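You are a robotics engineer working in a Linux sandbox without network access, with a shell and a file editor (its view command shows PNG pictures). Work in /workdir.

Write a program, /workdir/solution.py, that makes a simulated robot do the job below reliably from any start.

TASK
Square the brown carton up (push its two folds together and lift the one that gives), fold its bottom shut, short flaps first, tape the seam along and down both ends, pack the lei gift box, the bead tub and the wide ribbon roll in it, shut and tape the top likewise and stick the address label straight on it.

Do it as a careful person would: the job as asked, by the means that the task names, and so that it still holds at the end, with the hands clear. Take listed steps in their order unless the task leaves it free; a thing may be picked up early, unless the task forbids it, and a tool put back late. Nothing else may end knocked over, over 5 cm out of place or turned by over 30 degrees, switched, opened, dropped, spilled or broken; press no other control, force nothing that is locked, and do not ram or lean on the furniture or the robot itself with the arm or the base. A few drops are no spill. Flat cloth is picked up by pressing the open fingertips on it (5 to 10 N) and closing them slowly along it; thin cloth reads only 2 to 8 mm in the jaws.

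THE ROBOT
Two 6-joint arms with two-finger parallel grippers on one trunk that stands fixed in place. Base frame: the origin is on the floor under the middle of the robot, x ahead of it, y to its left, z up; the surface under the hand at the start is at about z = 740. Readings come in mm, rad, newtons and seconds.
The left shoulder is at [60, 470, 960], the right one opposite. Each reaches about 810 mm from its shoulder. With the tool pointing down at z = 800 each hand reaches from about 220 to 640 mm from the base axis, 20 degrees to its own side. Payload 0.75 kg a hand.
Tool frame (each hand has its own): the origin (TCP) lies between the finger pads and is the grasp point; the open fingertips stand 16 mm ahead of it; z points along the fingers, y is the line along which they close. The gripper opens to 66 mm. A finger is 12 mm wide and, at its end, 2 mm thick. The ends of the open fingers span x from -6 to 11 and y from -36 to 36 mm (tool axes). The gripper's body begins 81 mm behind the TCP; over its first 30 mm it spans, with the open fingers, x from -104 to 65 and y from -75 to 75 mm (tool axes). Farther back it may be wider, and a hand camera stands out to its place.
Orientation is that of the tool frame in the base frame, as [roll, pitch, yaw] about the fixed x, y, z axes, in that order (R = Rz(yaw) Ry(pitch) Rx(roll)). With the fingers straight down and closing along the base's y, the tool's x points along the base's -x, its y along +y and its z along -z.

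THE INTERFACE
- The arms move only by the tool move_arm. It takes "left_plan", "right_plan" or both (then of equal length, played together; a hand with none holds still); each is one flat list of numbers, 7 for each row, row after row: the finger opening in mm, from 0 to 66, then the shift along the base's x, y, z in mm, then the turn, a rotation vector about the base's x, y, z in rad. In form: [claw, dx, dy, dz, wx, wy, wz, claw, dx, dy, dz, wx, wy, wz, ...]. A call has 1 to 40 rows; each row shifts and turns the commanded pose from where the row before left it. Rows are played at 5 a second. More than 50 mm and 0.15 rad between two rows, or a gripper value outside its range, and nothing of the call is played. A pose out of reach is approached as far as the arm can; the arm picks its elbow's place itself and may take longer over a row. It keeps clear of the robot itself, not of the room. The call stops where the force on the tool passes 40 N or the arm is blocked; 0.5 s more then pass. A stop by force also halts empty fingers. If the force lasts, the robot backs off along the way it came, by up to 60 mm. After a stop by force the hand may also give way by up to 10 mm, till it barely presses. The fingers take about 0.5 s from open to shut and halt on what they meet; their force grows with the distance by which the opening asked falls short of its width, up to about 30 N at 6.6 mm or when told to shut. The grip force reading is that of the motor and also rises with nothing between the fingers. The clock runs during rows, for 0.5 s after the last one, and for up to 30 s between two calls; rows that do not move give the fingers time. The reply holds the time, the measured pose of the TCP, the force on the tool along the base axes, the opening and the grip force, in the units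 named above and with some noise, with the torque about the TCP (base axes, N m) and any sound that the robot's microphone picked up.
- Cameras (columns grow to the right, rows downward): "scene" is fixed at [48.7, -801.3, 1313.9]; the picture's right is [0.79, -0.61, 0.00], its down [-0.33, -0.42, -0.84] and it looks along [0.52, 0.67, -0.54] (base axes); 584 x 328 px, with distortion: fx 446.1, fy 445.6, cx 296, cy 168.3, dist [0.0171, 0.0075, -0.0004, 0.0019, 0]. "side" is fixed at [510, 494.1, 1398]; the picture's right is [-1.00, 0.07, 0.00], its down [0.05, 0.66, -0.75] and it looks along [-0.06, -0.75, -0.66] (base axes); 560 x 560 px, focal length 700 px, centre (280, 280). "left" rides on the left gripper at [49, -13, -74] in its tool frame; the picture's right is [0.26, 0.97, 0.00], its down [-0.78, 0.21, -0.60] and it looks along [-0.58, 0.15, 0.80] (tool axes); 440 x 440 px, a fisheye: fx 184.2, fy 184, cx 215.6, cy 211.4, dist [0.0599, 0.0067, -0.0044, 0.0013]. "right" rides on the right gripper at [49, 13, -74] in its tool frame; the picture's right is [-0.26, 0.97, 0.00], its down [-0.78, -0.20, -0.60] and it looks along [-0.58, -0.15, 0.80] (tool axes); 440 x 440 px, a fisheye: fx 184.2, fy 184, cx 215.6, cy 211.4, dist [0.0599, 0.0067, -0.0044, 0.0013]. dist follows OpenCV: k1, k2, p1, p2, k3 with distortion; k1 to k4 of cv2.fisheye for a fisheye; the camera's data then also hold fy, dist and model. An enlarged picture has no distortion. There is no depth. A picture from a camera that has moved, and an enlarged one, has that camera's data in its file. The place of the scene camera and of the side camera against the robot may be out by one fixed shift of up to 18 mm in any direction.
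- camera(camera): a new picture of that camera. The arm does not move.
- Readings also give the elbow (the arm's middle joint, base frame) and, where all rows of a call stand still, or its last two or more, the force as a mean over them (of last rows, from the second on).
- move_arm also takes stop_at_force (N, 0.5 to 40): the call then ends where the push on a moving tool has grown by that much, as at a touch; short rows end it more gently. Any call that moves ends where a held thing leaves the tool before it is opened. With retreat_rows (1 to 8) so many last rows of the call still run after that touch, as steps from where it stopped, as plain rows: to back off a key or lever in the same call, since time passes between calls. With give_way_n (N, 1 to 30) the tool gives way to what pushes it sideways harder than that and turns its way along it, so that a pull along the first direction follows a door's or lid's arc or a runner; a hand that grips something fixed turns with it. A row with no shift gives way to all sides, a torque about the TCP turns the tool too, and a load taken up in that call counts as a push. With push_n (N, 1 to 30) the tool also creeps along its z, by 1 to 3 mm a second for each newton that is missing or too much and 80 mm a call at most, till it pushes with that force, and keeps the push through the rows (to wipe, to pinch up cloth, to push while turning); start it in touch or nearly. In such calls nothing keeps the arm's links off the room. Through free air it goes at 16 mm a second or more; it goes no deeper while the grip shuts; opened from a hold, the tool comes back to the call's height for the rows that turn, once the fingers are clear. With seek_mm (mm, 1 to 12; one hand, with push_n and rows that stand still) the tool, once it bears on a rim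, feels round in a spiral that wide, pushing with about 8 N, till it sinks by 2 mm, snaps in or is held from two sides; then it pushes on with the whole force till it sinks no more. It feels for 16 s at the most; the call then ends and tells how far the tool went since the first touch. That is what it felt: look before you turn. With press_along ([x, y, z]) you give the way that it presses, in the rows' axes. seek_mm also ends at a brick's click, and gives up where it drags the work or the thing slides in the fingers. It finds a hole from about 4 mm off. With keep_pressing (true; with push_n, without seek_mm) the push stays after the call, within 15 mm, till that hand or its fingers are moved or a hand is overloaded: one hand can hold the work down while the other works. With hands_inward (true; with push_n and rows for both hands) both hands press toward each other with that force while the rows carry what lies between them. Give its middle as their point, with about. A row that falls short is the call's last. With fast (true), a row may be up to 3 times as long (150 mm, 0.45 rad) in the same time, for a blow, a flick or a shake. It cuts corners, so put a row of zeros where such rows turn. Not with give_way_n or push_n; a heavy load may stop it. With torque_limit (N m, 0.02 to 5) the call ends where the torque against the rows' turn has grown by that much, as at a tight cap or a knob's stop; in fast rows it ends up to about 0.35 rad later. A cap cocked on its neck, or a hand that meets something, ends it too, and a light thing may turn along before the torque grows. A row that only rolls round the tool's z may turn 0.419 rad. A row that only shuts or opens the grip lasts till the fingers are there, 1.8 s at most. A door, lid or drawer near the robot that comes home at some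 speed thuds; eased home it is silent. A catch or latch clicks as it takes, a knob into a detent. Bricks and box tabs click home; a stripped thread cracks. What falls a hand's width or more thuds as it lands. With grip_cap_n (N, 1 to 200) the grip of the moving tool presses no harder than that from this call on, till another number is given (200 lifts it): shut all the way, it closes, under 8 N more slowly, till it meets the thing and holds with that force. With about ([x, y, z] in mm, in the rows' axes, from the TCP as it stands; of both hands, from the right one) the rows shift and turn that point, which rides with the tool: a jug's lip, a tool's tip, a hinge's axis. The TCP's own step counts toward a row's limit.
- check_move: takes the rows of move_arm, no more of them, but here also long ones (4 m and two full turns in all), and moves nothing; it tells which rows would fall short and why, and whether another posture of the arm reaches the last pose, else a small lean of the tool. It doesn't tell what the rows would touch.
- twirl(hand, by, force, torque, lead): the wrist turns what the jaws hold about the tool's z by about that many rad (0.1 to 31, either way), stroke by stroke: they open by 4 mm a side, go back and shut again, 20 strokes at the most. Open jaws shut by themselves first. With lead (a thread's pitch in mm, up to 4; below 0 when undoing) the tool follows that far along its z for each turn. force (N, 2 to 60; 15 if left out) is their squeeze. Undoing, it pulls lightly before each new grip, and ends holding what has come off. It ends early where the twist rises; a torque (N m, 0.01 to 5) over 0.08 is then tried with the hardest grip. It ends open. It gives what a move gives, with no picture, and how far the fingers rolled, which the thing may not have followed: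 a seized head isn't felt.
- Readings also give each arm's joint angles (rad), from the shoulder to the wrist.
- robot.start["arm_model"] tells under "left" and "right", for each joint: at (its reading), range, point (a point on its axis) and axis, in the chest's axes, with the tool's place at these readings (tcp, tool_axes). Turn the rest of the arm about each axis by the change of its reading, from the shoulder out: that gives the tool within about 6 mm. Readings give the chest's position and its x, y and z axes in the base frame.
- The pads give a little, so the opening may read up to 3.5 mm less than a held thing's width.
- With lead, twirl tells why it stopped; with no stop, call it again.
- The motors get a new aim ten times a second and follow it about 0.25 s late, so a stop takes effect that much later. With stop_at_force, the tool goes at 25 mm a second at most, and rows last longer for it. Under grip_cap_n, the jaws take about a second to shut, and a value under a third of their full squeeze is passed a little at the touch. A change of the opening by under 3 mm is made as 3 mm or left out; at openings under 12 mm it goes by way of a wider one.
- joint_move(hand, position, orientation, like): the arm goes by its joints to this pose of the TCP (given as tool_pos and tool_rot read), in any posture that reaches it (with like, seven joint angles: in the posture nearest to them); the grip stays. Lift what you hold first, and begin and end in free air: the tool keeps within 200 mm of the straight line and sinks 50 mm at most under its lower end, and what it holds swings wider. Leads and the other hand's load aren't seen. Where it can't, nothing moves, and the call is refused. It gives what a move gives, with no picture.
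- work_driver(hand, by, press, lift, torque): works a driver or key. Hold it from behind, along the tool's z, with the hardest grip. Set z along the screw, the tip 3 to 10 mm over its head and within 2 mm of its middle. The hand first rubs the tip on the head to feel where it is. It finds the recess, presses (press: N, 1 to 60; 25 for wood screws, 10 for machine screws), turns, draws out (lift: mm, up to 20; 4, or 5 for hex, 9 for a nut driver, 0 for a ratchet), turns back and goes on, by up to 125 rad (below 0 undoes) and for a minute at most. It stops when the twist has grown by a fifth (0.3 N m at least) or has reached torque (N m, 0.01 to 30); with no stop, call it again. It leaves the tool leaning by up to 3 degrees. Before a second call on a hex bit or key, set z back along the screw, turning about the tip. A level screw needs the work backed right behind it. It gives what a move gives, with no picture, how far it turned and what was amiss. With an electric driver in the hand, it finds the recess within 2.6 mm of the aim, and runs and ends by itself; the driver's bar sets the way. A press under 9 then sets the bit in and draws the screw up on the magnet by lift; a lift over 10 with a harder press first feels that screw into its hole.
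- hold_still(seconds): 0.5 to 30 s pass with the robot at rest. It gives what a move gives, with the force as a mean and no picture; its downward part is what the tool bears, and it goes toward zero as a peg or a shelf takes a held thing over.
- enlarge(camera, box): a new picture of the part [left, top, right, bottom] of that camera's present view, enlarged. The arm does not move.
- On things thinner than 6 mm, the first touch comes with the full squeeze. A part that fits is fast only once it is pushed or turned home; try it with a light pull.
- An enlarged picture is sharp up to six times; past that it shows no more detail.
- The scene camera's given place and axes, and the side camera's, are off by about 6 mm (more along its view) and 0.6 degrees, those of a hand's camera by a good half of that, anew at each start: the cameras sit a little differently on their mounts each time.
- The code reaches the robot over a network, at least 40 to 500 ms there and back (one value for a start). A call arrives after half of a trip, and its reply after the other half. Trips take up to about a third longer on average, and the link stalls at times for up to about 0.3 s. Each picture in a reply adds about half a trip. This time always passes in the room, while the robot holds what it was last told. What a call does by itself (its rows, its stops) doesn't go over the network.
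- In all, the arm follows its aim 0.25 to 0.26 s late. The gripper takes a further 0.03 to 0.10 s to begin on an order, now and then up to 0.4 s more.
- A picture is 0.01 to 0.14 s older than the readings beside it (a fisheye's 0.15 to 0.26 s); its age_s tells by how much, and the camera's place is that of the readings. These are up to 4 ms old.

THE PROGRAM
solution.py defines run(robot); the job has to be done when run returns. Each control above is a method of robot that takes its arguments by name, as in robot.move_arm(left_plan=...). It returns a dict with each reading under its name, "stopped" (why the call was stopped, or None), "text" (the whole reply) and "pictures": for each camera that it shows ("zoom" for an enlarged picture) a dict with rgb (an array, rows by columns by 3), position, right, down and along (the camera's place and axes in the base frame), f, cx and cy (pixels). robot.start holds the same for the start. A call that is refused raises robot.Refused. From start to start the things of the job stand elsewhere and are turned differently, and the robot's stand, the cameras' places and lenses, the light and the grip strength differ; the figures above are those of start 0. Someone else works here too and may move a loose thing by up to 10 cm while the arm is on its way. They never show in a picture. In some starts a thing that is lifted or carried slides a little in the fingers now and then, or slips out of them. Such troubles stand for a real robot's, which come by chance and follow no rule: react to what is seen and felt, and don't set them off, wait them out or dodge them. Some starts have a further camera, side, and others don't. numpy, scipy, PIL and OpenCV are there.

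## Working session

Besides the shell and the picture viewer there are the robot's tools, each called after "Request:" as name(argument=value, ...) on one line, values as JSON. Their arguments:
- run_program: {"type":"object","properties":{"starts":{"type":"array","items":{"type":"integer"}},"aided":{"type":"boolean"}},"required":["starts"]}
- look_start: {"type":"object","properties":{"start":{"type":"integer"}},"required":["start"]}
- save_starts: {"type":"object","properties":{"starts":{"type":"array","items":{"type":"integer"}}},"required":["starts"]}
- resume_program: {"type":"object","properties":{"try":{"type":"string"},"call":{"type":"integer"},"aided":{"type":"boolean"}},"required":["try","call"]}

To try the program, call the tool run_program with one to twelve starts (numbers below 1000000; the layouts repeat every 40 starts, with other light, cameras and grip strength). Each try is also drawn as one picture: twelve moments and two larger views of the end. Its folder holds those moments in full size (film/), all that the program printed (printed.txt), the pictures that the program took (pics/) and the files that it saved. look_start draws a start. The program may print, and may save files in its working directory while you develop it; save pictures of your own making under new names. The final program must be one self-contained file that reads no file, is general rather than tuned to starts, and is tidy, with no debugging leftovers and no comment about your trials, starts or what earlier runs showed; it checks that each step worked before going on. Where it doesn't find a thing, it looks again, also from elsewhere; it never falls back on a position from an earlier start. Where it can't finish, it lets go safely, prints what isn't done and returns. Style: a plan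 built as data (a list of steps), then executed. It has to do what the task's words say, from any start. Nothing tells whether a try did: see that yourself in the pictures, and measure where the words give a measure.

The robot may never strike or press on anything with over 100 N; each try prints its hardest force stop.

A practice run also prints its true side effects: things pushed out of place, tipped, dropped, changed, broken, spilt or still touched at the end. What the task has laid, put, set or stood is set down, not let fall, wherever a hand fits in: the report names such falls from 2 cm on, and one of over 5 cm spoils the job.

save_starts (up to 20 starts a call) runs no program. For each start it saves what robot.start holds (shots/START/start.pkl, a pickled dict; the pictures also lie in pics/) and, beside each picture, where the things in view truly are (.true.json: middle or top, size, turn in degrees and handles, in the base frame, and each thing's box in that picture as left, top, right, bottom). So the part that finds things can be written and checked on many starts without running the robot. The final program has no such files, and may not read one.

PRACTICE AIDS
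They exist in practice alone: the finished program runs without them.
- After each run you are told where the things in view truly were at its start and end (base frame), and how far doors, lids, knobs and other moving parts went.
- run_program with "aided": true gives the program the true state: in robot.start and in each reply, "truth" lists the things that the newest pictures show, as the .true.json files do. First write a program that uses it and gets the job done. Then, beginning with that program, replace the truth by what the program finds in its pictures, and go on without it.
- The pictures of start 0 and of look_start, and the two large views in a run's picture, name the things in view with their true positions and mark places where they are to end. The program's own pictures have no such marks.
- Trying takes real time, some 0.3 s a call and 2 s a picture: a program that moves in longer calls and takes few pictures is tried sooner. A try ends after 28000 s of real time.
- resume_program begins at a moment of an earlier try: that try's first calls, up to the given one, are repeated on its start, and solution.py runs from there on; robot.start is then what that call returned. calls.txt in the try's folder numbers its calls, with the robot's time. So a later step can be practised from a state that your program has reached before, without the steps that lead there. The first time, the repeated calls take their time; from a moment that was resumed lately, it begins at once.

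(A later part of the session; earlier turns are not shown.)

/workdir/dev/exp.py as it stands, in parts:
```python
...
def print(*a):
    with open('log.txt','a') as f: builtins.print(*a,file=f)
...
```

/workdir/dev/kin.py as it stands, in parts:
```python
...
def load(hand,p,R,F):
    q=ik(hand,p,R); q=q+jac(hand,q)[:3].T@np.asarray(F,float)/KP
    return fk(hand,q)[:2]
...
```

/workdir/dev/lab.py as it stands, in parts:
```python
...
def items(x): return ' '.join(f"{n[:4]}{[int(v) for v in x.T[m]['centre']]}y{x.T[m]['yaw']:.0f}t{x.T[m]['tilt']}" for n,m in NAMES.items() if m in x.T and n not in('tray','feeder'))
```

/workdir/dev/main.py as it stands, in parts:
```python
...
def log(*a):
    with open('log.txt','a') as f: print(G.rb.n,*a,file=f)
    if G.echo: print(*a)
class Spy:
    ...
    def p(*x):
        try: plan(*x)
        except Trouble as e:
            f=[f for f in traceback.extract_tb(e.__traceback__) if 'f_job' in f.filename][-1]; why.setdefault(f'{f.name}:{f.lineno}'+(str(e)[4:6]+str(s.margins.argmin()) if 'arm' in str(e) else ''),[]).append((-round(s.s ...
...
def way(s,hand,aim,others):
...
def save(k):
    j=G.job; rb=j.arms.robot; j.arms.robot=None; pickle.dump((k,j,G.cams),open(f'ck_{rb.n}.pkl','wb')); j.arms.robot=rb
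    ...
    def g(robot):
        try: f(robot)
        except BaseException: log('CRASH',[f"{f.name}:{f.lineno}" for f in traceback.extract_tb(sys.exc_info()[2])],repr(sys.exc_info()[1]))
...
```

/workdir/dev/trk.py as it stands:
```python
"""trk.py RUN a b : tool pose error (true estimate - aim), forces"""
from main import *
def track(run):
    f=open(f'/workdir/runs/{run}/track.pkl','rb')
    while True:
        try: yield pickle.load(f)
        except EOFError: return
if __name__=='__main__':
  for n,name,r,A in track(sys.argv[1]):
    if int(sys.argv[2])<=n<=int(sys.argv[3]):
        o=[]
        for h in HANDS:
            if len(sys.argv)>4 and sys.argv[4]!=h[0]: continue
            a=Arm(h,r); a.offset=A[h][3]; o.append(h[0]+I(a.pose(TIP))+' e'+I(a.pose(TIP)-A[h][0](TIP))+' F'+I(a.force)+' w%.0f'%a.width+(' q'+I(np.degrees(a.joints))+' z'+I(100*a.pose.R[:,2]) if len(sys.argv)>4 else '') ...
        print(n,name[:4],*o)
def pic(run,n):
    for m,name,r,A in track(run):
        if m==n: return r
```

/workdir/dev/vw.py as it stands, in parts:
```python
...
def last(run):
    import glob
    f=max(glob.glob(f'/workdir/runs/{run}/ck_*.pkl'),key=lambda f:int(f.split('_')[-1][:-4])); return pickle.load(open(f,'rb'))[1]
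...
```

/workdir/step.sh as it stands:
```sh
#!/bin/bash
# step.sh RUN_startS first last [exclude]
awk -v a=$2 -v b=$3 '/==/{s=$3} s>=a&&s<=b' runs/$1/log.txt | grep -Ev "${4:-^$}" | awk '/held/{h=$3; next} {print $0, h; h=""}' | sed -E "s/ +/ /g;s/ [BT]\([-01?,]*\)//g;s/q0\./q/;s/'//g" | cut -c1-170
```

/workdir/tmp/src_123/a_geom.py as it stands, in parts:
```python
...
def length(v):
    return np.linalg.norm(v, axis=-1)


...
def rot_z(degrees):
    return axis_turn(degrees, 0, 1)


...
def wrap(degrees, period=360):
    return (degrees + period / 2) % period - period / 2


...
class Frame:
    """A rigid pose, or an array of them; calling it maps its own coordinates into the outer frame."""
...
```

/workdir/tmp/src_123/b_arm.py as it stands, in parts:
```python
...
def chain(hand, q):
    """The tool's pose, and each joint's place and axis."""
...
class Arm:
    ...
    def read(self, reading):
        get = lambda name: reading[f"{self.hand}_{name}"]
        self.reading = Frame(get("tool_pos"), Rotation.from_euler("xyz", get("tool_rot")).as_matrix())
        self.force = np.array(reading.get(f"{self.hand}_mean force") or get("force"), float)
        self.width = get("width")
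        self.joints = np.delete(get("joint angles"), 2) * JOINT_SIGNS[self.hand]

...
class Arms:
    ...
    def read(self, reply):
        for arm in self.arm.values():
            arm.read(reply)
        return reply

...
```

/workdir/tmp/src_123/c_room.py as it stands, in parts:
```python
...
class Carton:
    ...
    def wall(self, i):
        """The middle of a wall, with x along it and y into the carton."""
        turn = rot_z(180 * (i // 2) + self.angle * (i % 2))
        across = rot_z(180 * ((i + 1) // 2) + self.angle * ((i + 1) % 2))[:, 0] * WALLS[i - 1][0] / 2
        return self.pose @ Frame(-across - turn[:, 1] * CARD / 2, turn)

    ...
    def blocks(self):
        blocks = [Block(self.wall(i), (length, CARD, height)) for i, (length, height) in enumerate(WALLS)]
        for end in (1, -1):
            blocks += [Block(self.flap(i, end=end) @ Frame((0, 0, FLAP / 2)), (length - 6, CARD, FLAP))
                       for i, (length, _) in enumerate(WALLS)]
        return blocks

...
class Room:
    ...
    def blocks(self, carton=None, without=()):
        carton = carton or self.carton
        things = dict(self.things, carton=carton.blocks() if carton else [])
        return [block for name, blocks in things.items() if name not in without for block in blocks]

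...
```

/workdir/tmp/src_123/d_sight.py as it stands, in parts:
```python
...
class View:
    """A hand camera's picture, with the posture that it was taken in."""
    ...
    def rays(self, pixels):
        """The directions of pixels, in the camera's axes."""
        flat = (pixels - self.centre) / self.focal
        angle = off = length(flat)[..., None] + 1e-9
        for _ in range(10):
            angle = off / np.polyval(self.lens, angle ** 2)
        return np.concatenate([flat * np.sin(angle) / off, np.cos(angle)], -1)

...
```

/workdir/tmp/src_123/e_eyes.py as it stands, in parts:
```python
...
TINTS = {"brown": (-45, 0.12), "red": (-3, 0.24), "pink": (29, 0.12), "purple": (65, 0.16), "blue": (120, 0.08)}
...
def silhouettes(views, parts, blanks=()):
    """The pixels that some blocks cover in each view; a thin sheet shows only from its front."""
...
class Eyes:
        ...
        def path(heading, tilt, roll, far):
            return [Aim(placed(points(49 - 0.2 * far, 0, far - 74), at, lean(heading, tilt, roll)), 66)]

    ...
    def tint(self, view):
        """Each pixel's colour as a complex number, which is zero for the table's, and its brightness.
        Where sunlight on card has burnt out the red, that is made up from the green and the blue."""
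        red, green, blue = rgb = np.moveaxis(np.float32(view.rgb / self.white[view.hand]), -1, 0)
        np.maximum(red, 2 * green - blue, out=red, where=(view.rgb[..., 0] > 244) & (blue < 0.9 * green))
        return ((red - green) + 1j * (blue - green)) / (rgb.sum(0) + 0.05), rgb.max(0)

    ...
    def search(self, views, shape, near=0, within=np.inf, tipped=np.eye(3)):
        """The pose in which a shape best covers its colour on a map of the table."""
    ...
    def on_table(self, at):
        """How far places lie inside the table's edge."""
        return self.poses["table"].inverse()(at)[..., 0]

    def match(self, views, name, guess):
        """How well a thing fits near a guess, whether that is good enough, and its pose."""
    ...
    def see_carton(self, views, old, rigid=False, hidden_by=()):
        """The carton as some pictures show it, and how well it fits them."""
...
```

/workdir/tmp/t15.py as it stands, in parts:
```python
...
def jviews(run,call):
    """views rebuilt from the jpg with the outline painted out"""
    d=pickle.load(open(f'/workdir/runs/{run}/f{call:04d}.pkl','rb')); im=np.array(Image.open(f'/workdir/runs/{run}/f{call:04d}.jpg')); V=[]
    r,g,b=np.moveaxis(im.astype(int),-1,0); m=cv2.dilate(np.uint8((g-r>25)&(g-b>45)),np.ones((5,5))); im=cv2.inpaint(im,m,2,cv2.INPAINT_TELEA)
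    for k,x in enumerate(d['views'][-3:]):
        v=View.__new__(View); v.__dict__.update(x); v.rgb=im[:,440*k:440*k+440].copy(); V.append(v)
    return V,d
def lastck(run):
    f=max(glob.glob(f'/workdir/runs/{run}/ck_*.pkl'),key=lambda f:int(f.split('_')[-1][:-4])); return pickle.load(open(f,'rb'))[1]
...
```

```bash
cd /workdir && cat tmp/t15.py | head -30; cat > tmp/t31.py <<'E'
import sys,glob,re,pickle,os
sys.path.insert(0,'src'); sys.path.insert(0,'tmp'); sys.path.insert(0,'dev')
from g_plan import *
from PIL import Image
import json
I=lambda v:'('+','.join('%.0f'%x for x in np.ravel(v))+')'
for d in sorted(glob.glob('runs/12[023]_start*')):
    L=open(d+'/log.txt').read().split('\n')
    li=[i for i,l in enumerate(L) if ' light ' in l]
    if not li: continue
    loc=[l for l in L[:li[0]] if ' label (' in l]
    n=int(loc[-1].split()[0])
    F=pickle.load(open(d+f'/f{n:04d}.pkl','rb'))
    ck=max((int(re.search(r'ck_(\d+)',c)[1]) for c in glob.glob(d+'/ck_*') if int(re.search(r'ck_(\d+)',c)[1])<=n))
    job=pickle.load(open(d+f'/ck_{ck}.pkl','rb'))[1]
    v=View.__new__(View); v.__dict__.update(F['views'][0]); v.rgb=np.array(Image.open(d+f'/f{n:04d}.jpg'))
    # find raw picture
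    best=min(glob.glob(d+'/pics/*_left.json'),key=lambda j:length(np.array(json.load(open(j))['position'])-(chain('left',v.joints)[0]@v.mount).p))
    v.rgb=np.array(Image.open(best[:-4]+'png').convert('RGB'))
    t=F['T']['address label']; g=F['poses']['label']; sh=SHAPES['label']
    pose=lambda x,y,z,a: Frame(g.p+(x,y,z),rot_z(a)@g.R)
    out=[]
    for st in ((1,1,0,.5),(1,1,1,.5)):
        val,q=job.eyes.fit([v],'dark',lambda *x:sh.at(pose(*x)),st); out.append(I(pose(*val).p-t['centre'])+'%.2f'%q)
    print(d[5:],'survey',loc[0].split()[-1],*out)
E
python3 tmp/t31.py
```

```text
import sys,glob; sys.path.insert(0,'/workdir/dev')
from main import *
b_arm.HOOK[0]=lambda *a:0
def jviews(run,call):
    """views rebuilt from the jpg with the outline painted out"""
    d=pickle.load(open(f'/workdir/runs/{run}/f{call:04d}.pkl','rb')); im=np.array(Image.open(f'/workdir/runs/{run}/f{call:04d}.jpg')); V=[]
    r,g,b=np.moveaxis(im.astype(int),-1,0); m=cv2.dilate(np.uint8((g-r>25)&(g-b>45)),np.ones((5,5))); im=cv2.inpaint(im,m,2,cv2.INPAINT_TELEA)
    for k,x in enumerate(d['views'][-3:]):
        v=View.__new__(View); v.__dict__.update(x); v.rgb=im[:,440*k:440*k+440].copy(); V.append(v)
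    return V,d
def lastck(run):
    f=max(glob.glob(f'/workdir/runs/{run}/ck_*.pkl'),key=lambda f:int(f.split('_')[-1][:-4])); return pickle.load(open(f,'rb'))[1]
if __name__=='__main__':
    j=lastck('122_start16'); V,d=jviews('122_start16',558); print(j.eyes.white)
    for v,pts in zip(V,([(280,125),(285,150),(270,180),(200,90),(180,160),(215,190),(330,230),(350,100),(120,60)],[(230,190),(200,190),(170,170),(200,100),(60,150),(320,110)])):
        t,l=j.eyes.tint(v); L=j.eyes.likeness(v,'brown')
        for x,y in pts: print((x,y),v.rgb[y,x],'hue %.0f depth %.3f light %.2f like %.1f'%(np.degrees(np.angle(t[y,x])),abs(t[y,x]),l[y,x],L[y,x]))Traceback (most recent call last):
  File "/workdir/tmp/t31.py", line 18, in <module>
    best=min(glob.glob(d+'/pics/*_left.json'),key=lambda j:length(np.array(json.load(open(j))['position'])-(chain('left',v.joints)[0]@v.mount).p))
ValueError: min() iterable argument is empty
```

```bash
cd /workdir && sed -i "s/    # find raw picture/    if not glob.glob(d+'\/pics\/*_left.json'): continue/" tmp/t31.py && python3 tmp/t31.py; df -h /workdir | tail -1
```

```text
123_start10 survey err(1,-4,0,0,0) (3,-3,0)0.79 (3,-4,0)0.79
123_start15 survey err(-2,1,0,2,0) (-0,2,0)0.80 (-2,2,2)0.81
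123_start20 survey err(2,-1,0,1,0) (1,1,0)0.76 (6,-1,-3)0.79
123_start25 survey err(-3,6,0,1,0) (-2,6,0)0.81 (-2,6,0)0.82
123_start27 survey err(1,2,0,2,0) (3,3,0)0.76 (0,3,1)0.75
123_start30 survey err(9,4,0,3,0) (12,7,0)0.82 (11,7,1)0.83
123_start31 survey err(2,-1,0,1,0) (1,-1,0)0.81 (3,1,-2)0.82
123_start32 survey err(3,-4,0,2,0) (12,-4,0)0.81 (10,-3,1)0.81
123_start33 survey err(-3,5,0,0,0) (3,5,0)0.81 (-2,5,2)0.80
123_start34 survey err(-5,2,0,1,0) (-1,1,0)0.79 (-4,2,1)0.78
123_start35 survey err(0,5,0,2,0) (1,5,0)0.82 (3,6,-2)0.83
/dev/vda        252G  5.2G   76G   7% /
```

```bash
cd /workdir && ./step.sh 123_start30 8 9 "<gen" | head -60; python3 dev/trk.py 123_start30 548 557 r | cut -c1-150
```

```text
495 == 8 turn the carton over t1140 15:52 
495 spot bring (380,-150,-70,1) s0.5 3s 
501 appr (385,-151,-43) a87 (90,90,90,90) q94 err(4,0,0,1) a(89) B(90,98,91,96) 
509 plac (382,-152,-68) a87 (90,90,90,90) q95 err(7,1,0,1) a(89) B(90,98,91,96) T(?,0,2,0) 
509 spot bring (382,-152,-68,0) s0.2 0s 
509 spot carry (380,-200,-70) s2.3 2s 
518 appr (380,-151,-70) a87 (90,90,90,90) q96 err(4,5,0,-1) a(89) B(90,98,91,96) 
521 see err(-62,23,106,2) a(89) B(90,98,91,96) 
529 plac (380,-203,-69) a90 (90,90,90,90) q96 err(9,-2,0,1) a(89) B(90,98,91,95) 
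529 spot bring (380,-203,-69,0) s2.0 0s 
529 spot carry (380,-200,-70) s2.1 1s 
529 tight carry_plan right (20,-10,90,9) 1 (94,77,4,1) 
538 appr (377,-200,-71) a90 (90,90,90,90) q95 err(6,1,0,-1) a(89) B(90,98,91,95) 
541 see err(-63,-27,-68,2) a(89) B(90,97,91,95) 
549 plac (378,-202,-71) a90 (-32,0,1,1) q95 err(7,0,0,0) a(89) B(?,97,91,95) 
549 == 9 bend the long flaps out of the way t1272 15:55 
549 spot bring (410,-240,-41,1) s3.3 3s 
549 tight slide_plan right (32,0,25,180) 1 (282,-1,18,14) 
554 appr (378,-201,-70) a90 (-32,0,1,1) q95 err(7,1,0,1) a(89) B(?,97,91,95) 
556 TROUBLE the flap is not in the fingers [spread_flaps:585, ready:329, bring:322, slide:295, pinch:157] 
566 plac (380,-201,-70) a90 (-36,1,0,2) q95 err(7,1,0,1) a(89) B(?,97,91,95) 
566 spot bring (410,-240,-41,1) s3.4 3s 
566 tight slide_plan right (32,0,25,180) 1 (293,-2,15,13) 
570 appr (380,-200,-70) a90 (-36,1,0,2) q94 err(7,2,0,1) a(89) B(?,97,91,95) 
572 TROUBLE the flap is not in the fingers [spread_flaps:585, ready:329, bring:322, slide:295, pinch:157] 
582 plac (381,-200,-70) a90 (-34,2,0,2) q95 err(7,1,0,1) a(89) B(?,97,91,95) 
582 spot bring (410,-240,-41,1) s3.2 3s 
582 tight slide_plan right (32,0,25,180) 1 (286,-1,18,14) 
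587 appr (381,-197,-70) a90 (-34,2,0,2) q95 err(7,4,0,1) a(89) B(?,97,91,95) 
589 TROUBLE the flap is not in the fingers [spread_flaps:585, ready:329, bring:322, slide:295, pinch:157] 
599 plac (383,-199,-70) a90 (-36,1,-1,3) q95 err(7,2,0,1) a(89) B(?,97,91,95) 
599 spot bring (420,-230,-41,1) s3.6 2s 
599 tight slide_plan right (32,0,25,180) 1 (285,-1,16,14) 
603 appr (383,-199,-70) a90 (-36,1,-1,3) q94 err(7,2,0,1) a(89) B(?,97,91,95) 
605 TROUBLE the flap is not in the fingers [spread_flaps:585, ready:329, bring:322, slide:295, pinch:157] 
615 plac (384,-197,-70) a90 (2,-2,-3,0) q95 err(6,2,0,1) a(89) B(?,97,91,95) 
615 spot bring (390,-250,-41,1) s1.5 6s 
620 appr (381,-198,-70) a90 (2,-2,-3,0) q98 err(4,1,0,1) a(89) B(?,97,91,95) 
628 plac (388,-251,-41) a90 (-3,-1,-4,-1) q95 err(6,1,0,0) a(89) B(?,96,91,94) 
628 spot bring (388,-251,-41,0) s1.5 0s 
628 tight bending_plan left (58,70,40,0) 1 (22,8,1,8) 
634 appr (387,-250,-37) a90 (-3,-1,-4,-1) q95 err(1,5,0,4) a(89) B(?,96,91,94) 
640 see err(6,1,0,0) a(89) B(90,?,91,94) T(-20,0,-89,0) 
645 plac (388,-251,-41) a90 (-10,-3,-50,1) q94 err(6,1,0,0) a(89) B(?,95,91,93) T(-8,0,-51,0) 
645 plac (388,-251,-41) a90 (-9,-2,-50,1) q95 err(7,1,0,0) a(89) B(?,95,91,93) T(-8,0,-51,0) 
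550 move r(271,-292,999) e(0,0,1) F(1,0,1) w66 q(39,-36,136,3,51,-3) z(38,32,-86)
551 move r(269,-269,921) e(1,0,2) F(1,0,1) w40 q(28,-28,153,48,29,55) z(32,56,-76)
552 move r(269,-269,919) e(0,0,-1) F(0,1,2) w40 q(28,-28,153,48,29,54) z(32,56,-77)
553 hold r(268,-269,918) e(0,0,-1) F(0,0,1) w40 q(28,-28,153,48,29,54) z(32,56,-77)
555 move r(287,-235,867) e(-2,-2,-2) F(-3,-3,0) w40 q(34,-10,151,83,17,21) z(32,55,-77)
556 move r(289,-234,868) e(-1,-2,-2) F(-1,-1,0) w0 q(34,-10,151,85,17,20) z(32,55,-77)
```

View /workdir/runs/123_start30/f0549.jpg

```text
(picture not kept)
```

```bash
cd /workdir && cat > tmp/t32.py <<'E'
import sys,glob,re
import numpy as np
# flap-angle errors of accepted carton looks
E=[]
for d in sorted(glob.glob('runs/12[23]_start*')):
    L=open(d+'/log.txt').read().split('\n'); step=0; last={}
    for l in L:
        m=re.match(r'\d+ == (\d+)',l)
        if m: step=int(m[1])
        m=re.match(r'(\d+)\s+plac \(.*?\) a\d+ \((.*?)\) q(\S+) .*B\((.*?)\)(?: T\((.*?)\))?',l)
        if m and step>=3:
            k=int(m[1]); q=float(m[3])
            if k not in last or q>=last[k][0]: last[k]=(q,step,m[2],m[4],m[5])
    for k,(q,step,u,B,T) in last.items():
        t=B if step<8 else T
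        if not t or u=='90,90,90,90': continue
        for i,(a,b) in enumerate(zip(u.split(','),t.split(','))):
            if b!='?' and abs(int(a)-int(b))>12: print(d[5:],k,'step',step,'flap',i,a,b,q)
            if b!='?': E.append(int(a)-int(b))
print(len(E),np.std(E))
E
python3 tmp/t32.py
```

```text
122_start14 247 step 4 flap 1 57 98 0.95
122_start14 247 step 4 flap 3 47 97 0.95
122_start14 717 step 13 flap 3 29 50 0.94
122_start16 217 step 4 flap 3 36 50 0.96
122_start16 230 step 4 flap 1 59 101 0.96
122_start16 230 step 4 flap 3 47 101 0.96
122_start16 519 step 11 flap 2 6 -51 0.89
122_start16 558 step 12 flap 2 52 -54 0.91
122_start16 596 step 13 flap 2 50 -49 0.9
122_start16 606 step 13 flap 2 51 -49 0.89
122_start16 616 step 13 flap 2 42 -49 0.89
122_start16 630 step 13 flap 2 82 -49 0.91
122_start16 640 step 13 flap 2 85 -49 0.91
122_start16 654 step 13 flap 2 90 -49 0.9
122_start16 666 step 14 flap 1 74 92 0.89
122_start16 666 step 14 flap 2 90 -49 0.89
122_start16 666 step 14 flap 3 71 92 0.89
122_start16 690 step 14 flap 1 70 92 0.91
122_start16 690 step 14 flap 2 90 -49 0.91
122_start16 690 step 14 flap 3 70 92 0.91
122_start16 703 step 14 flap 1 79 92 0.91
122_start16 703 step 14 flap 2 91 -49 0.91
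122_start16 725 step 14 flap 2 90 -49 0.92
122_start16 725 step 14 flap 3 78 92 0.92
122_start16 739 step 14 flap 1 69 92 0.91
122_start16 739 step 14 flap 2 92 -49 0.91
122_start16 739 step 14 flap 3 67 92 0.91
122_start16 762 step 14 flap 1 66 92 0.91
122_start16 762 step 14 flap 2 93 -49 0.91
122_start16 762 step 14 flap 3 68 92 0.91
122_start16 776 step 14 flap 1 79 92 0.92
122_start16 776 step 14 flap 2 93 -49 0.92
122_start16 776 step 14 flap 3 79 92 0.92
122_start16 800 step 14 flap 1 68 92 0.91
122_start16 800 step 14 flap 2 93 -49 0.91
122_start16 800 step 14 flap 3 68 92 0.91
122_start16 814 step 14 flap 1 78 92 0.93
122_start16 814 step 14 flap 2 91 -49 0.93
122_start16 814 step 14 flap 3 77 92 0.93
122_start17 276 step 4 flap 1 56 99 0.97
122_start17 276 step 4 flap 3 46 99 0.97
122_start17 665 step 13 flap 3 28 47 0.96
122_start17 680 step 13 flap 1 57 91 0.93
122_start17 680 step 13 flap 3 45 91 0.93
122_start18 233 step 4 flap 1 60 102 0.96
122_start18 233 step 4 flap 3 46 102 0.96
122_start18 428 step 7 flap 0 41 90 0.96
122_start18 737 step 13 flap 3 25 49 0.95
122_start19 232 step 4 flap 3 35 53 0.97
122_start19 247 step 4 flap 1 56 99 0.96
122_start19 247 step 4 flap 3 48 99 0.96
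122_start19 646 step 13 flap 3 29 52 0.95
122_start21 246 step 4 flap 1 56 96 0.93
122_start21 246 step 4 flap 3 41 96 0.93
122_start22 254 step 4 flap 1 75 98 0.96
122_start22 254 step 4 flap 3 43 98 0.96
122_start22 1255 step 13 flap 3 29 47 0.95
122_start23 230 step 4 flap 1 57 98 0.97
122_start23 230 step 4 flap 3 46 98 0.97
122_start23 655 step 13 flap 3 31 48 0.96
122_start24 248 step 4 flap 1 59 101 0.96
122_start24 248 step 4 flap 3 49 100 0.96
122_start24 402 step 7 flap 0 37 90 0.97
122_start24 672 step 13 flap 3 31 51 0.95
122_start24 686 step 13 flap 1 59 91 0.93
122_start24 686 step 13 flap 3 48 93 0.93
122_start26 228 step 4 flap 3 33 48 0.97
122_start26 241 step 4 flap 1 59 100 0.96
122_start26 241 step 4 flap 3 48 100 0.96
122_start26 670 step 13 flap 3 24 49 0.95
122_start28 248 step 4 flap 1 58 98 0.96
122_start28 248 step 4 flap 3 48 98 0.96
122_start28 667 step 13 flap 3 24 45 0.95
122_start28 682 step 13 flap 1 55 91 0.93
122_start28 682 step 13 flap 3 48 91 0.93
122_start28 737 step 15 flap 1 110 91 0.95
122_start28 846 step 16 flap 1 111 91 0.95
122_start29 246 step 4 flap 1 59 101 0.97
122_start29 246 step 4 flap 3 54 101 0.97
122_start29 628 step 13 flap 3 29 50 0.96
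123_start10 303 step 4 flap 3 34 50 0.97
123_start10 320 step 4 flap 1 58 94 0.96
123_start10 320 step 4 flap 3 51 92 0.96
123_start10 475 step 7 flap 2 55 90 0.96
123_start10 716 step 13 flap 3 22 47 0.95
123_start15 247 step 4 flap 1 59 101 0.96
123_start15 247 step 4 flap 3 48 100 0.96
123_start15 647 step 13 flap 3 29 49 0.94
123_start20 249 step 4 flap 1 59 100 0.95
123_start20 249 step 4 flap 3 48 99 0.95
123_start20 1167 step 13 flap 3 24 46 0.95
123_start20 1248 step 14 flap 1 105 91 0.93
123_start20 1269 step 15 flap 1 105 91 0.96
123_start20 1322 step 16 flap 1 105 92 0.97
123_start25 251 step 4 flap 1 58 99 0.97
123_start25 251 step 4 flap 3 48 99 0.97
123_start25 404 step 7 flap 0 38 90 0.98
123_start25 616 step 13 flap 3 31 50 0.96
123_start25 634 step 13 flap 1 58 94 0.94
123_start25 634 step 13 flap 3 54 92 0.94
123_start27 252 step 4 flap 1 59 103 0.97
123_start27 252 step 4 flap 3 43 102 0.97
123_start27 406 step 7 flap 0 37 90 0.98
123_start27 640 step 13 flap 3 24 48 0.96
123_start27 657 step 13 flap 1 59 92 0.94
123_start27 657 step 13 flap 3 46 92 0.94
123_start30 240 step 4 flap 1 58 104 0.94
123_start30 240 step 4 flap 3 50 103 0.94
123_start30 421 step 7 flap 1 83 98 0.96
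123_start30 549 step 8 flap 0 -32 0 0.95
123_start30 566 step 9 flap 0 -36 0 0.95
123_start30 582 step 9 flap 0 -34 0 0.95
123_start30 599 step 9 flap 0 -36 0 0.95
123_start31 262 step 4 flap 1 60 102 0.97
123_start31 262 step 4 flap 3 49 101 0.97
123_start31 663 step 13 flap 3 28 50 0.95
123_start32 236 step 4 flap 3 37 52 0.98
123_start32 253 step 4 flap 1 59 101 0.97
123_start32 253 step 4 flap 3 49 101 0.97
123_start32 652 step 13 flap 3 20 51 0.96
123_start32 669 step 13 flap 1 57 95 0.94
123_start32 669 step 13 flap 3 49 93 0.94
123_start33 235 step 4 flap 3 36 52 0.98
123_start33 252 step 4 flap 1 60 103 0.98
123_start33 252 step 4 flap 3 49 102 0.98
123_start33 779 step 13 flap 3 26 52 0.96
123_start33 795 step 13 flap 1 59 94 0.94
123_start33 795 step 13 flap 3 48 93 0.94
123_start34 237 step 4 flap 1 59 102 0.96
123_start34 237 step 4 flap 3 48 101 0.96
123_start34 733 step 13 flap 3 27 47 0.95
123_start34 747 step 13 flap 1 59 93 0.93
123_start34 747 step 13 flap 3 50 90 0.93
123_start35 242 step 4 flap 1 59 102 0.97
123_start35 242 step 4 flap 3 48 101 0.97
123_start35 712 step 13 flap 3 24 47 0.96
123_start35 729 step 13 flap 1 58 92 0.94
123_start35 729 step 13 flap 3 48 92 0.94
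123_start8 258 step 4 flap 1 58 100 0.96
123_start8 258 step 4 flap 3 49 100 0.96
2108 14.72372230016969
```

```bash
cd /workdir && cat > tmp/t33.py <<'E'
import sys,glob,re,pickle,os
sys.path.insert(0,'tmp')
from t15 import *
px=np.stack(np.meshgrid(np.arange(0,440,2),np.arange(0,440,2)),-1).astype(float)
for d in sorted(glob.glob('runs/12[23]_start*')):
    run=d[5:]; j=lastck(run); L=open(d+'/log.txt').read().split('\n')
    calls=sorted({int(l.split()[0]) for l in L if ' plac ' in l}); fl=[];ca=[]
    for c in calls[3::4]:
        try: V,D=jviews(run,c)
        except Exception as e: continue
        for v,m in zip(V,silhouettes(V,D['carton'].blocks())):
            t,l=j.eyes.tint(v); t=(t*np.exp(1j*np.radians(45))); dep=(t.real-2.5*np.maximum(abs(t.imag)-.12*abs(t),0))[::2,::2]; l=l[::2,::2]
            r=v.pose.way(v.rays(px)); at=v.pose.p+r*((740-v.pose.p[2])/r[...,2:]); f=(j.eyes.on_table(at)<-10)&(r[...,2]<-.3)&(l>.15)
            near=cv2.dilate(m,np.ones((81,81)))[::2,::2]>0; out=cv2.dilate(m,np.ones((25,25)))[::2,::2]==0; ins=cv2.erode(m,np.ones((25,25)))[::2,::2]>0
            fl+=list(dep[f&near&out&((l>.5)|(dep>.06))]); ca+=list(dep[ins&(l>.15)&(dep>.03)])
    print(run,'floor',np.round(100*np.percentile(fl or [0],(25,50,75,90))),'carton',np.round(100*np.percentile(ca,(2,5,10,25,50))))
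E
python3 tmp/t33.py
```

```text
122_start14 floor [2. 3. 5. 6.] carton [ 9. 10. 11. 12. 12.]
122_start16 floor [3. 4. 5. 6.] carton [ 8. 10. 11. 12. 13.]
122_start17 floor [2. 5. 6. 6.] carton [ 8. 10. 11. 11. 12.]
122_start18 floor [1. 3. 4. 6.] carton [ 9. 10. 11. 12. 12.]
122_start19 floor [2. 3. 4. 5.] carton [ 9. 11. 11. 12. 13.]
122_start21 floor [4. 7. 8. 9.] carton [ 9. 10. 11. 12. 13.]
122_start22 floor [2. 3. 4. 5.] carton [ 9. 10. 11. 12. 12.]
122_start23 floor [-3. -2. -1. -0.] carton [ 7.  8.  9. 10. 11.]
122_start24 floor [0. 2. 4. 7.] carton [ 8.  9. 11. 12. 13.]
122_start26 floor [2. 6. 7. 8.] carton [ 8. 10. 11. 12. 12.]
122_start28 floor [-0.  0.  1.  2.] carton [ 9. 10. 10. 11. 12.]
122_start29 floor [2. 4. 6. 7.] carton [ 9. 11. 12. 12. 13.]
123_start10 floor [-2.  0.  1.  2.] carton [ 9. 10. 10. 11. 12.]
123_start15 floor [3. 3. 5. 6.] carton [ 9. 10. 11. 12. 13.]
123_start20 floor [2. 3. 5. 6.] carton [ 7. 10. 11. 13. 14.]
123_start25 floor [-3. -1. -0.  1.] carton [ 8.  9. 10. 11. 12.]
123_start27 floor [-2. -1.  0.  1.] carton [ 8.  9. 10. 11. 12.]
123_start30 floor [4. 6. 7. 8.] carton [ 9. 11. 12. 13. 13.]
123_start31 floor [3. 4. 5. 6.] carton [ 9. 10. 11. 12. 13.]
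123_start32 floor [0. 1. 2. 3.] carton [ 8. 10. 10. 11. 12.]
123_start33 floor [-1. -0.  1.  2.] carton [ 8. 10. 10. 11. 11.]
123_start34 floor [2. 3. 3. 5.] carton [ 8. 10. 11. 12. 13.]
123_start35 floor [2. 2. 4. 7.] carton [ 9. 10. 11. 12. 12.]
123_start8 floor [2. 3. 5. 5.] carton [ 8. 10. 11. 12. 13.]
```

```bash
cd /workdir && cat > tmp/raw.py <<'E'
import sys,glob,re,pickle,os,json,functools
sys.path.insert(0,'/workdir/tmp')
from t15 import *
@functools.cache
def index(run):
    out=[]
    for f in glob.glob(f'/workdir/runs/{run}/pics/*.json'):
        m=re.search(r'(\d+)_(left|right)\.json',f)
        if m: j=json.load(open(f)); out.append((int(m[1]),m[2],np.array(j['position']),f[:-4]+'png'))
    return out
def rviews(run,call):
    d=pickle.load(open(f'/workdir/runs/{run}/f{call:04d}.pkl','rb')); V=[]
    for x in d['views']:
        v=View.__new__(View); v.__dict__.update(x); p=(chain(v.hand,v.joints)[0]@v.mount).p
        f=min((e for e in index(run) if e[1]==v.hand),key=lambda e:length(e[2]-p)+1e-4*abs(e[0]-v.n))[3]
        v.rgb=np.array(Image.open(f).convert('RGB')); V.append(v)
    return V,d
E
cat > tmp/t34.py <<'E'
from raw import *
import e_eyes
dep=float(sys.argv[1]); e_eyes.TINTS['brown']=(-45,dep); R=[]
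for d in sorted(glob.glob('/workdir/runs/123_start*')):
    run=d.split('/')[-1]; j=lastck(run); L=open(d+'/log.txt').read().split('\n')
    calls=sorted({int(l.split()[0]) for l in L if ' plac ' in l}); 
    for c in calls[::3]+([549] if run=='123_start30' else []):
        V,D=rviews(run,c); t=D['T'].get('brown carton')
        if not t: continue
        old=D['carton']; new,q=j.eyes.see_carton(V,old)
        e=min((new.wall(i).p-t['centre'] for i in(0,2)),key=length)
        R.append((*e[:2],wrap(new.pose.yaw-t['yaw'],180),q,int(run[9:]),c,*new.upper,new.angle))
np.save(f'/workdir/tmp/dep{dep}.npy',R)
E
cd tmp && (python3 t34.py 0.12 & python3 t34.py 0.16; wait); python3 - <<'E'
import numpy as np
np.set_printoptions(precision=2,suppress=True,linewidth=200)
a,b=np.load('dep0.12.npy'),np.load('dep0.16.npy'); print(len(a))
for x in a,b:
    ok=(abs(x[:,:2]).max(1)<25); y=x[ok].copy()
    for s in set(y[:,4]): y[y[:,4]==s,:2]-=np.median(y[y[:,4]==s,:2],0)
    print(ok.sum(),y[:,:3].std(0),np.percentile(x[:,3],(0,5,25,50)))
for u,v in zip(a,b):
    if abs(u-v)[6:].max()>7 or abs(u-v)[:3].max()>3: print(u,'\n',v)
E
```

```text
122
122 [1.61 1.4  0.66] [0.91 0.93 0.95 0.97]
122 [2.01 1.61 0.77] [0.91 0.92 0.95 0.96]
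[  7.33   2.01   0.64   0.96  20.   232.    -1.73  43.45   2.09  47.37  84.19] 
 [ 11.5    1.47   3.13   0.95  20.   232.    -2.43  43.8    4.27  48.31  83.43]
[  1.21   1.51   0.94   0.97  25.   678.    52.04  91.76  54.06  95.64  90.  ] 
 [  1.16   2.17   1.18   0.96  25.   678.    51.78  92.27  71.37  95.8   90.  ]
[  5.18   1.55   0.17   0.97  27.   235.    -4.64  33.68  -4.76  35.06  82.9 ] 
 [  8.57   3.84   0.88   0.97  27.   235.    -6.21  33.43  -1.42  35.15  81.48]
[  7.05   0.3    0.13   0.95  30.   549.   -32.43   0.03   0.86   0.6   90.  ] 
 [  7.89   0.03   0.36   0.97  30.   549.    -2.61   2.17   0.83   0.63  90.  ]
[  3.38  -1.64   0.03   0.96  31.   725.    53.25  91.99  54.86  91.16  90.  ] 
 [  5.05  -2.22   0.25   0.96  31.   725.    54.    92.94  79.25  91.16  90.  ]
[ -1.22   2.48   1.58   0.95  34.   280.    51.28  92.46  52.59  93.39  85.86] 
 [ -0.16   2.97   2.07   0.95  34.   280.    53.55  92.25  60.21  94.3   85.33]
[  6.23   0.27   0.7    0.97  35.   508.     9.04   1.62   3.15  -0.42  90.  ] 
 [  7.41  -0.72   0.76   0.97  35.   508.    -0.27   3.65   5.13  -0.34  90.  ]
```

```bash
cd /workdir/tmp && (python3 t34.py 0.135 & python3 t34.py 0.145; wait); python3 - <<'E'
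import numpy as np
np.set_printoptions(precision=2,suppress=True,linewidth=200)
a=np.load('dep0.12.npy')
for f in '0.135','0.145':
    x=np.load(f'dep{f}.npy'); y=x.copy()
    for s in set(y[:,4]): y[y[:,4]==s,:2]-=np.median(y[y[:,4]==s,:2],0)
    print(f,y[:,:3].std(0),np.percentile(x[:,3],(0,5,25,50)))
    for u,v in zip(a,x):
        if abs(u-v)[6:].max()>7 or abs(u-v)[:3].max()>3: print(u,'\n',v)
E
```

```text
0.135 [1.77 1.46 0.8 ] [0.91 0.92 0.95 0.96]
[ -0.7    4.89   1.44   0.96  15.   233.    -1.33  49.73  -1.02  48.21  83.94] 
 [  3.91   4.25   4.09   0.95  15.   233.    -2.11  49.64   1.75  38.7   82.23]
[  4.72   5.37   1.78   0.97  35.   228.    -1.52  44.71  -0.7   47.99  84.41] 
 [  7.93   6.49   2.58   0.97  35.   228.    -2.72  45.09   3.    47.64  83.16]
0.145 [1.76 1.43 0.69] [0.92 0.93 0.95 0.96]
[  7.05   0.3    0.13   0.95  30.   549.   -32.43   0.03   0.86   0.6   90.  ] 
 [  7.34   0.41   0.35   0.97  30.   549.    -1.65   1.62   1.19   0.77  90.  ]
[  3.38  -1.64   0.03   0.96  31.   725.    53.25  91.99  54.86  91.16  90.  ] 
 [  5.05  -2.22   0.25   0.96  31.   725.    53.    92.94  71.25  91.16  90.  ]
```

```bash
cd /workdir && ./step.sh 123_start15 16 16 "<gen" | tail -22; python3 dev/trk.py 123_start15 900 909 r | cut -c1-150; echo; ./step.sh 123_start31 2 2 "<gen" | head -14;  python3 dev/trk.py 123_start31 121 130 | cut -c1-200
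```

```text
848 roll (93,72) (5,-2,1) (1,0,2) (1,0,0) (130,29,139)
851 roll (93,64) (4,-1,-4) (4,0,3) (1,0,0) (128,36,138)
854 roll (60,64) (-3,-2,-1) (3,0,3) (1,0,2) (127,36,139)
857 roll (30,64) (0,1,1) (2,-1,3) (1,0,3) (129,36,139)
858 see err(-3,4,0,2) a(87) B(90,?,90,90) T(90,94,90,95) 
863 appr (374,-162,-49) a90 (90,90,90,90) q89 err(-1,0,0,1) a(87) B(90,?,90,90) T(90,94,90,95) 
867 roll (-20,64) (3,3,0) (2,-1,3) (1,0,2) (129,35,139)
870 roll (-65,64) (-1,0,-1) (4,1,3) (1,0,2) (129,36,137)
873 roll (-103,64) (-4,0,1) (3,0,3) (1,0,2) (130,34,137)
876 roll (-133,68) (5,2,-1) (2,-1,3) (1,0,2) (130,32,138)
879 roll (-133,40) (-3,0,1) (6,1,3) (1,0,2) (130,32,137)
880 see err(-3,4,0,2) a(87) B(90,?,90,90) T(90,94,90,95) 
886 appr (380,-165,-50) a90 (90,90,90,90) q97 err(5,-6,0,0) a(87) B(90,?,90,90) T(90,94,90,95) 
890 roll (-125,40) (2,-2,3) (3,1,4) (1,0,2) (126,35,138)
893 roll (-125,4) (-2,2,8) (3,2,4) (-1,0,2) (127,38,139)
896 roll (-131,4) (-4,-2,-6) (3,3,8) (2,0,2) (126,38,137)
899 roll (-131,4) (-1,-1,2) (0,1,5) (2,0,2) (127,38,138)
900 see err(-3,2,0,2) a(87) B(90,?,90,90) T(90,94,90,95) 
908 STOP stopped in row 1 (right hand): the force on the tool passed its limit at 40 N (the readings are from after the 
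909 TROUBLE a move ended early: stopped in row 1 (right hand): the force on the tool passed its limit at 40 N (the readings are from after the stop); the commanded pose i
922 plac (374,-156,-49) a90 (90,90,90,90) q97 err(-2,3,0,1) a(87) B(90,90,?,90) T(90,94,90,95) 
922 tape (49,63,67,73,76,78,82,88,94,97,98,100,101,101,100,100,99,102,88,68) 
901 move r(195,57,893) e(1,1,-6) F(-1,6,-6) w22 q(98,56,61,-75,94,41) z(97,-8,-24)
902 move r(195,57,894) e(0,1,-5) F(-1,5,-6) w22 q(98,56,61,-75,94,41) z(97,-8,-25)
903 move r(210,44,996) e(0,2,-5) F(0,7,-4) w22 q(92,28,75,-56,76,50) z(77,14,-63)
904 move r(511,-642,956) e(34,49,17) F(0,0,-3) w22 q(-19,23,75,-7,79,141) z(3,-8,-100)
905 move r(476,-689,935) e(-1,2,-4) F(0,0,-4) w22 q(-27,24,78,-3,79,151) z(0,0,-100)
906 move r(477,-692,779) e(0,-1,0) F(0,-1,0) w22 q(-28,36,89,-3,54,151) z(1,0,-100)
907 move r(478,-692,755) e(1,-1,6) F(-8,4,20) w22 q(-28,39,89,-3,51,151) z(0,0,-100)
908 move r(476,-694,749) e(-1,-4,-70) F(-2,2,4) w56 q(-28,40,89,-3,51,151) z(0,0,-100)
909 move r(477,-692,749) e(0,-1,-70) F(0,-1,1) w40 q(-28,40,89,-3,51,151) z(0,0,-100)

110 == 2 square the carton up t231 15:30 
114 plac (476,-205,-108) a2 (0,0,0,0) q99 a(2) 
114 spot bring (476,-205,-108,0) s0.0 0s 
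114 spot bring (476,-205,-108,0) s2.6 5s 
120 appr (476,-205,-108) a2 (0,0,0,0) q99 err(3,-1,0,-1) a(2) 
125 pin 0.5 -0.6 5 2.7 2.8 
129 STOP stopped in row 14 (right hand): the force on the tool passed its limit at 40 N (the readings are from after th 
130 TROUBLE a move ended early: stopped in row 14 (right hand): the force on the tool passed its limit at 40 N (the readings are from after the stop); the commanded pose 
140 plac (476,-203,-108) a2 (0,0,0,0) q99 err(3,0,0,0) a(2) 
140 spot bring (476,-203,-108,0) s0.0 0s 
140 spot bring (476,-203,-108,0) s2.5 4s 
146 appr (476,-204,-108) a2 (0,0,0,0) q99 err(3,-1,0,0) a(2) 
153 pin 0.2 -0.6 5 2.8 3.2 
160 see err(-4,-5,-3,-2) a(49) B(-3,?,-11,8) 
121 move l(368,-82,754) e(-1,0,1) F(-1,4,1) w0 r(505,-230,762) e(1,0,2) F(-1,0,0) w60
122 move l(368,-82,742) e(-1,0,0) F(-2,4,6) w0 r(503,-231,752) e(-1,-1,1) F(-2,-2,16) w60
123 move l(369,-82,747) e(0,0,0) F(1,-3,-2) w0 r(503,-231,752) e(-1,-1,1) F(-2,-1,19) w60
124 move l(383,-88,747) e(-4,-1,0) F(-6,8,2) w0 r(503,-231,752) e(-1,-1,1) F(-1,-1,18) w60
125 move l(383,-89,745) e(0,-3,3) F(-3,2,12) w0 r(503,-231,752) e(-1,-1,1) F(-2,-1,19) w60
126 move l(383,-89,745) e(0,-2,3) F(0,-2,15) w0 r(505,-231,811) e(2,-1,0) F(1,0,-2) w60
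127 move l(383,-89,745) e(0,-2,3) F(2,-5,18) w0 r(318,-354,813) e(1,0,1) F(2,-1,-3) w50
128 move l(383,-89,745) e(0,-2,3) F(0,-4,17) w0 r(318,-354,771) e(1,0,1) F(-2,0,1) w50
129 move l(383,-89,745) e(0,-3,3) F(-2,2,5) w0 r(330,-338,762) e(4,-12,1) F(0,2,0) w50
130 move l(383,-88,745) e(-1,-2,3) F(2,-6,15) w0 r(330,-338,762) e(4,-12,1) F(-1,1,0) w50
```

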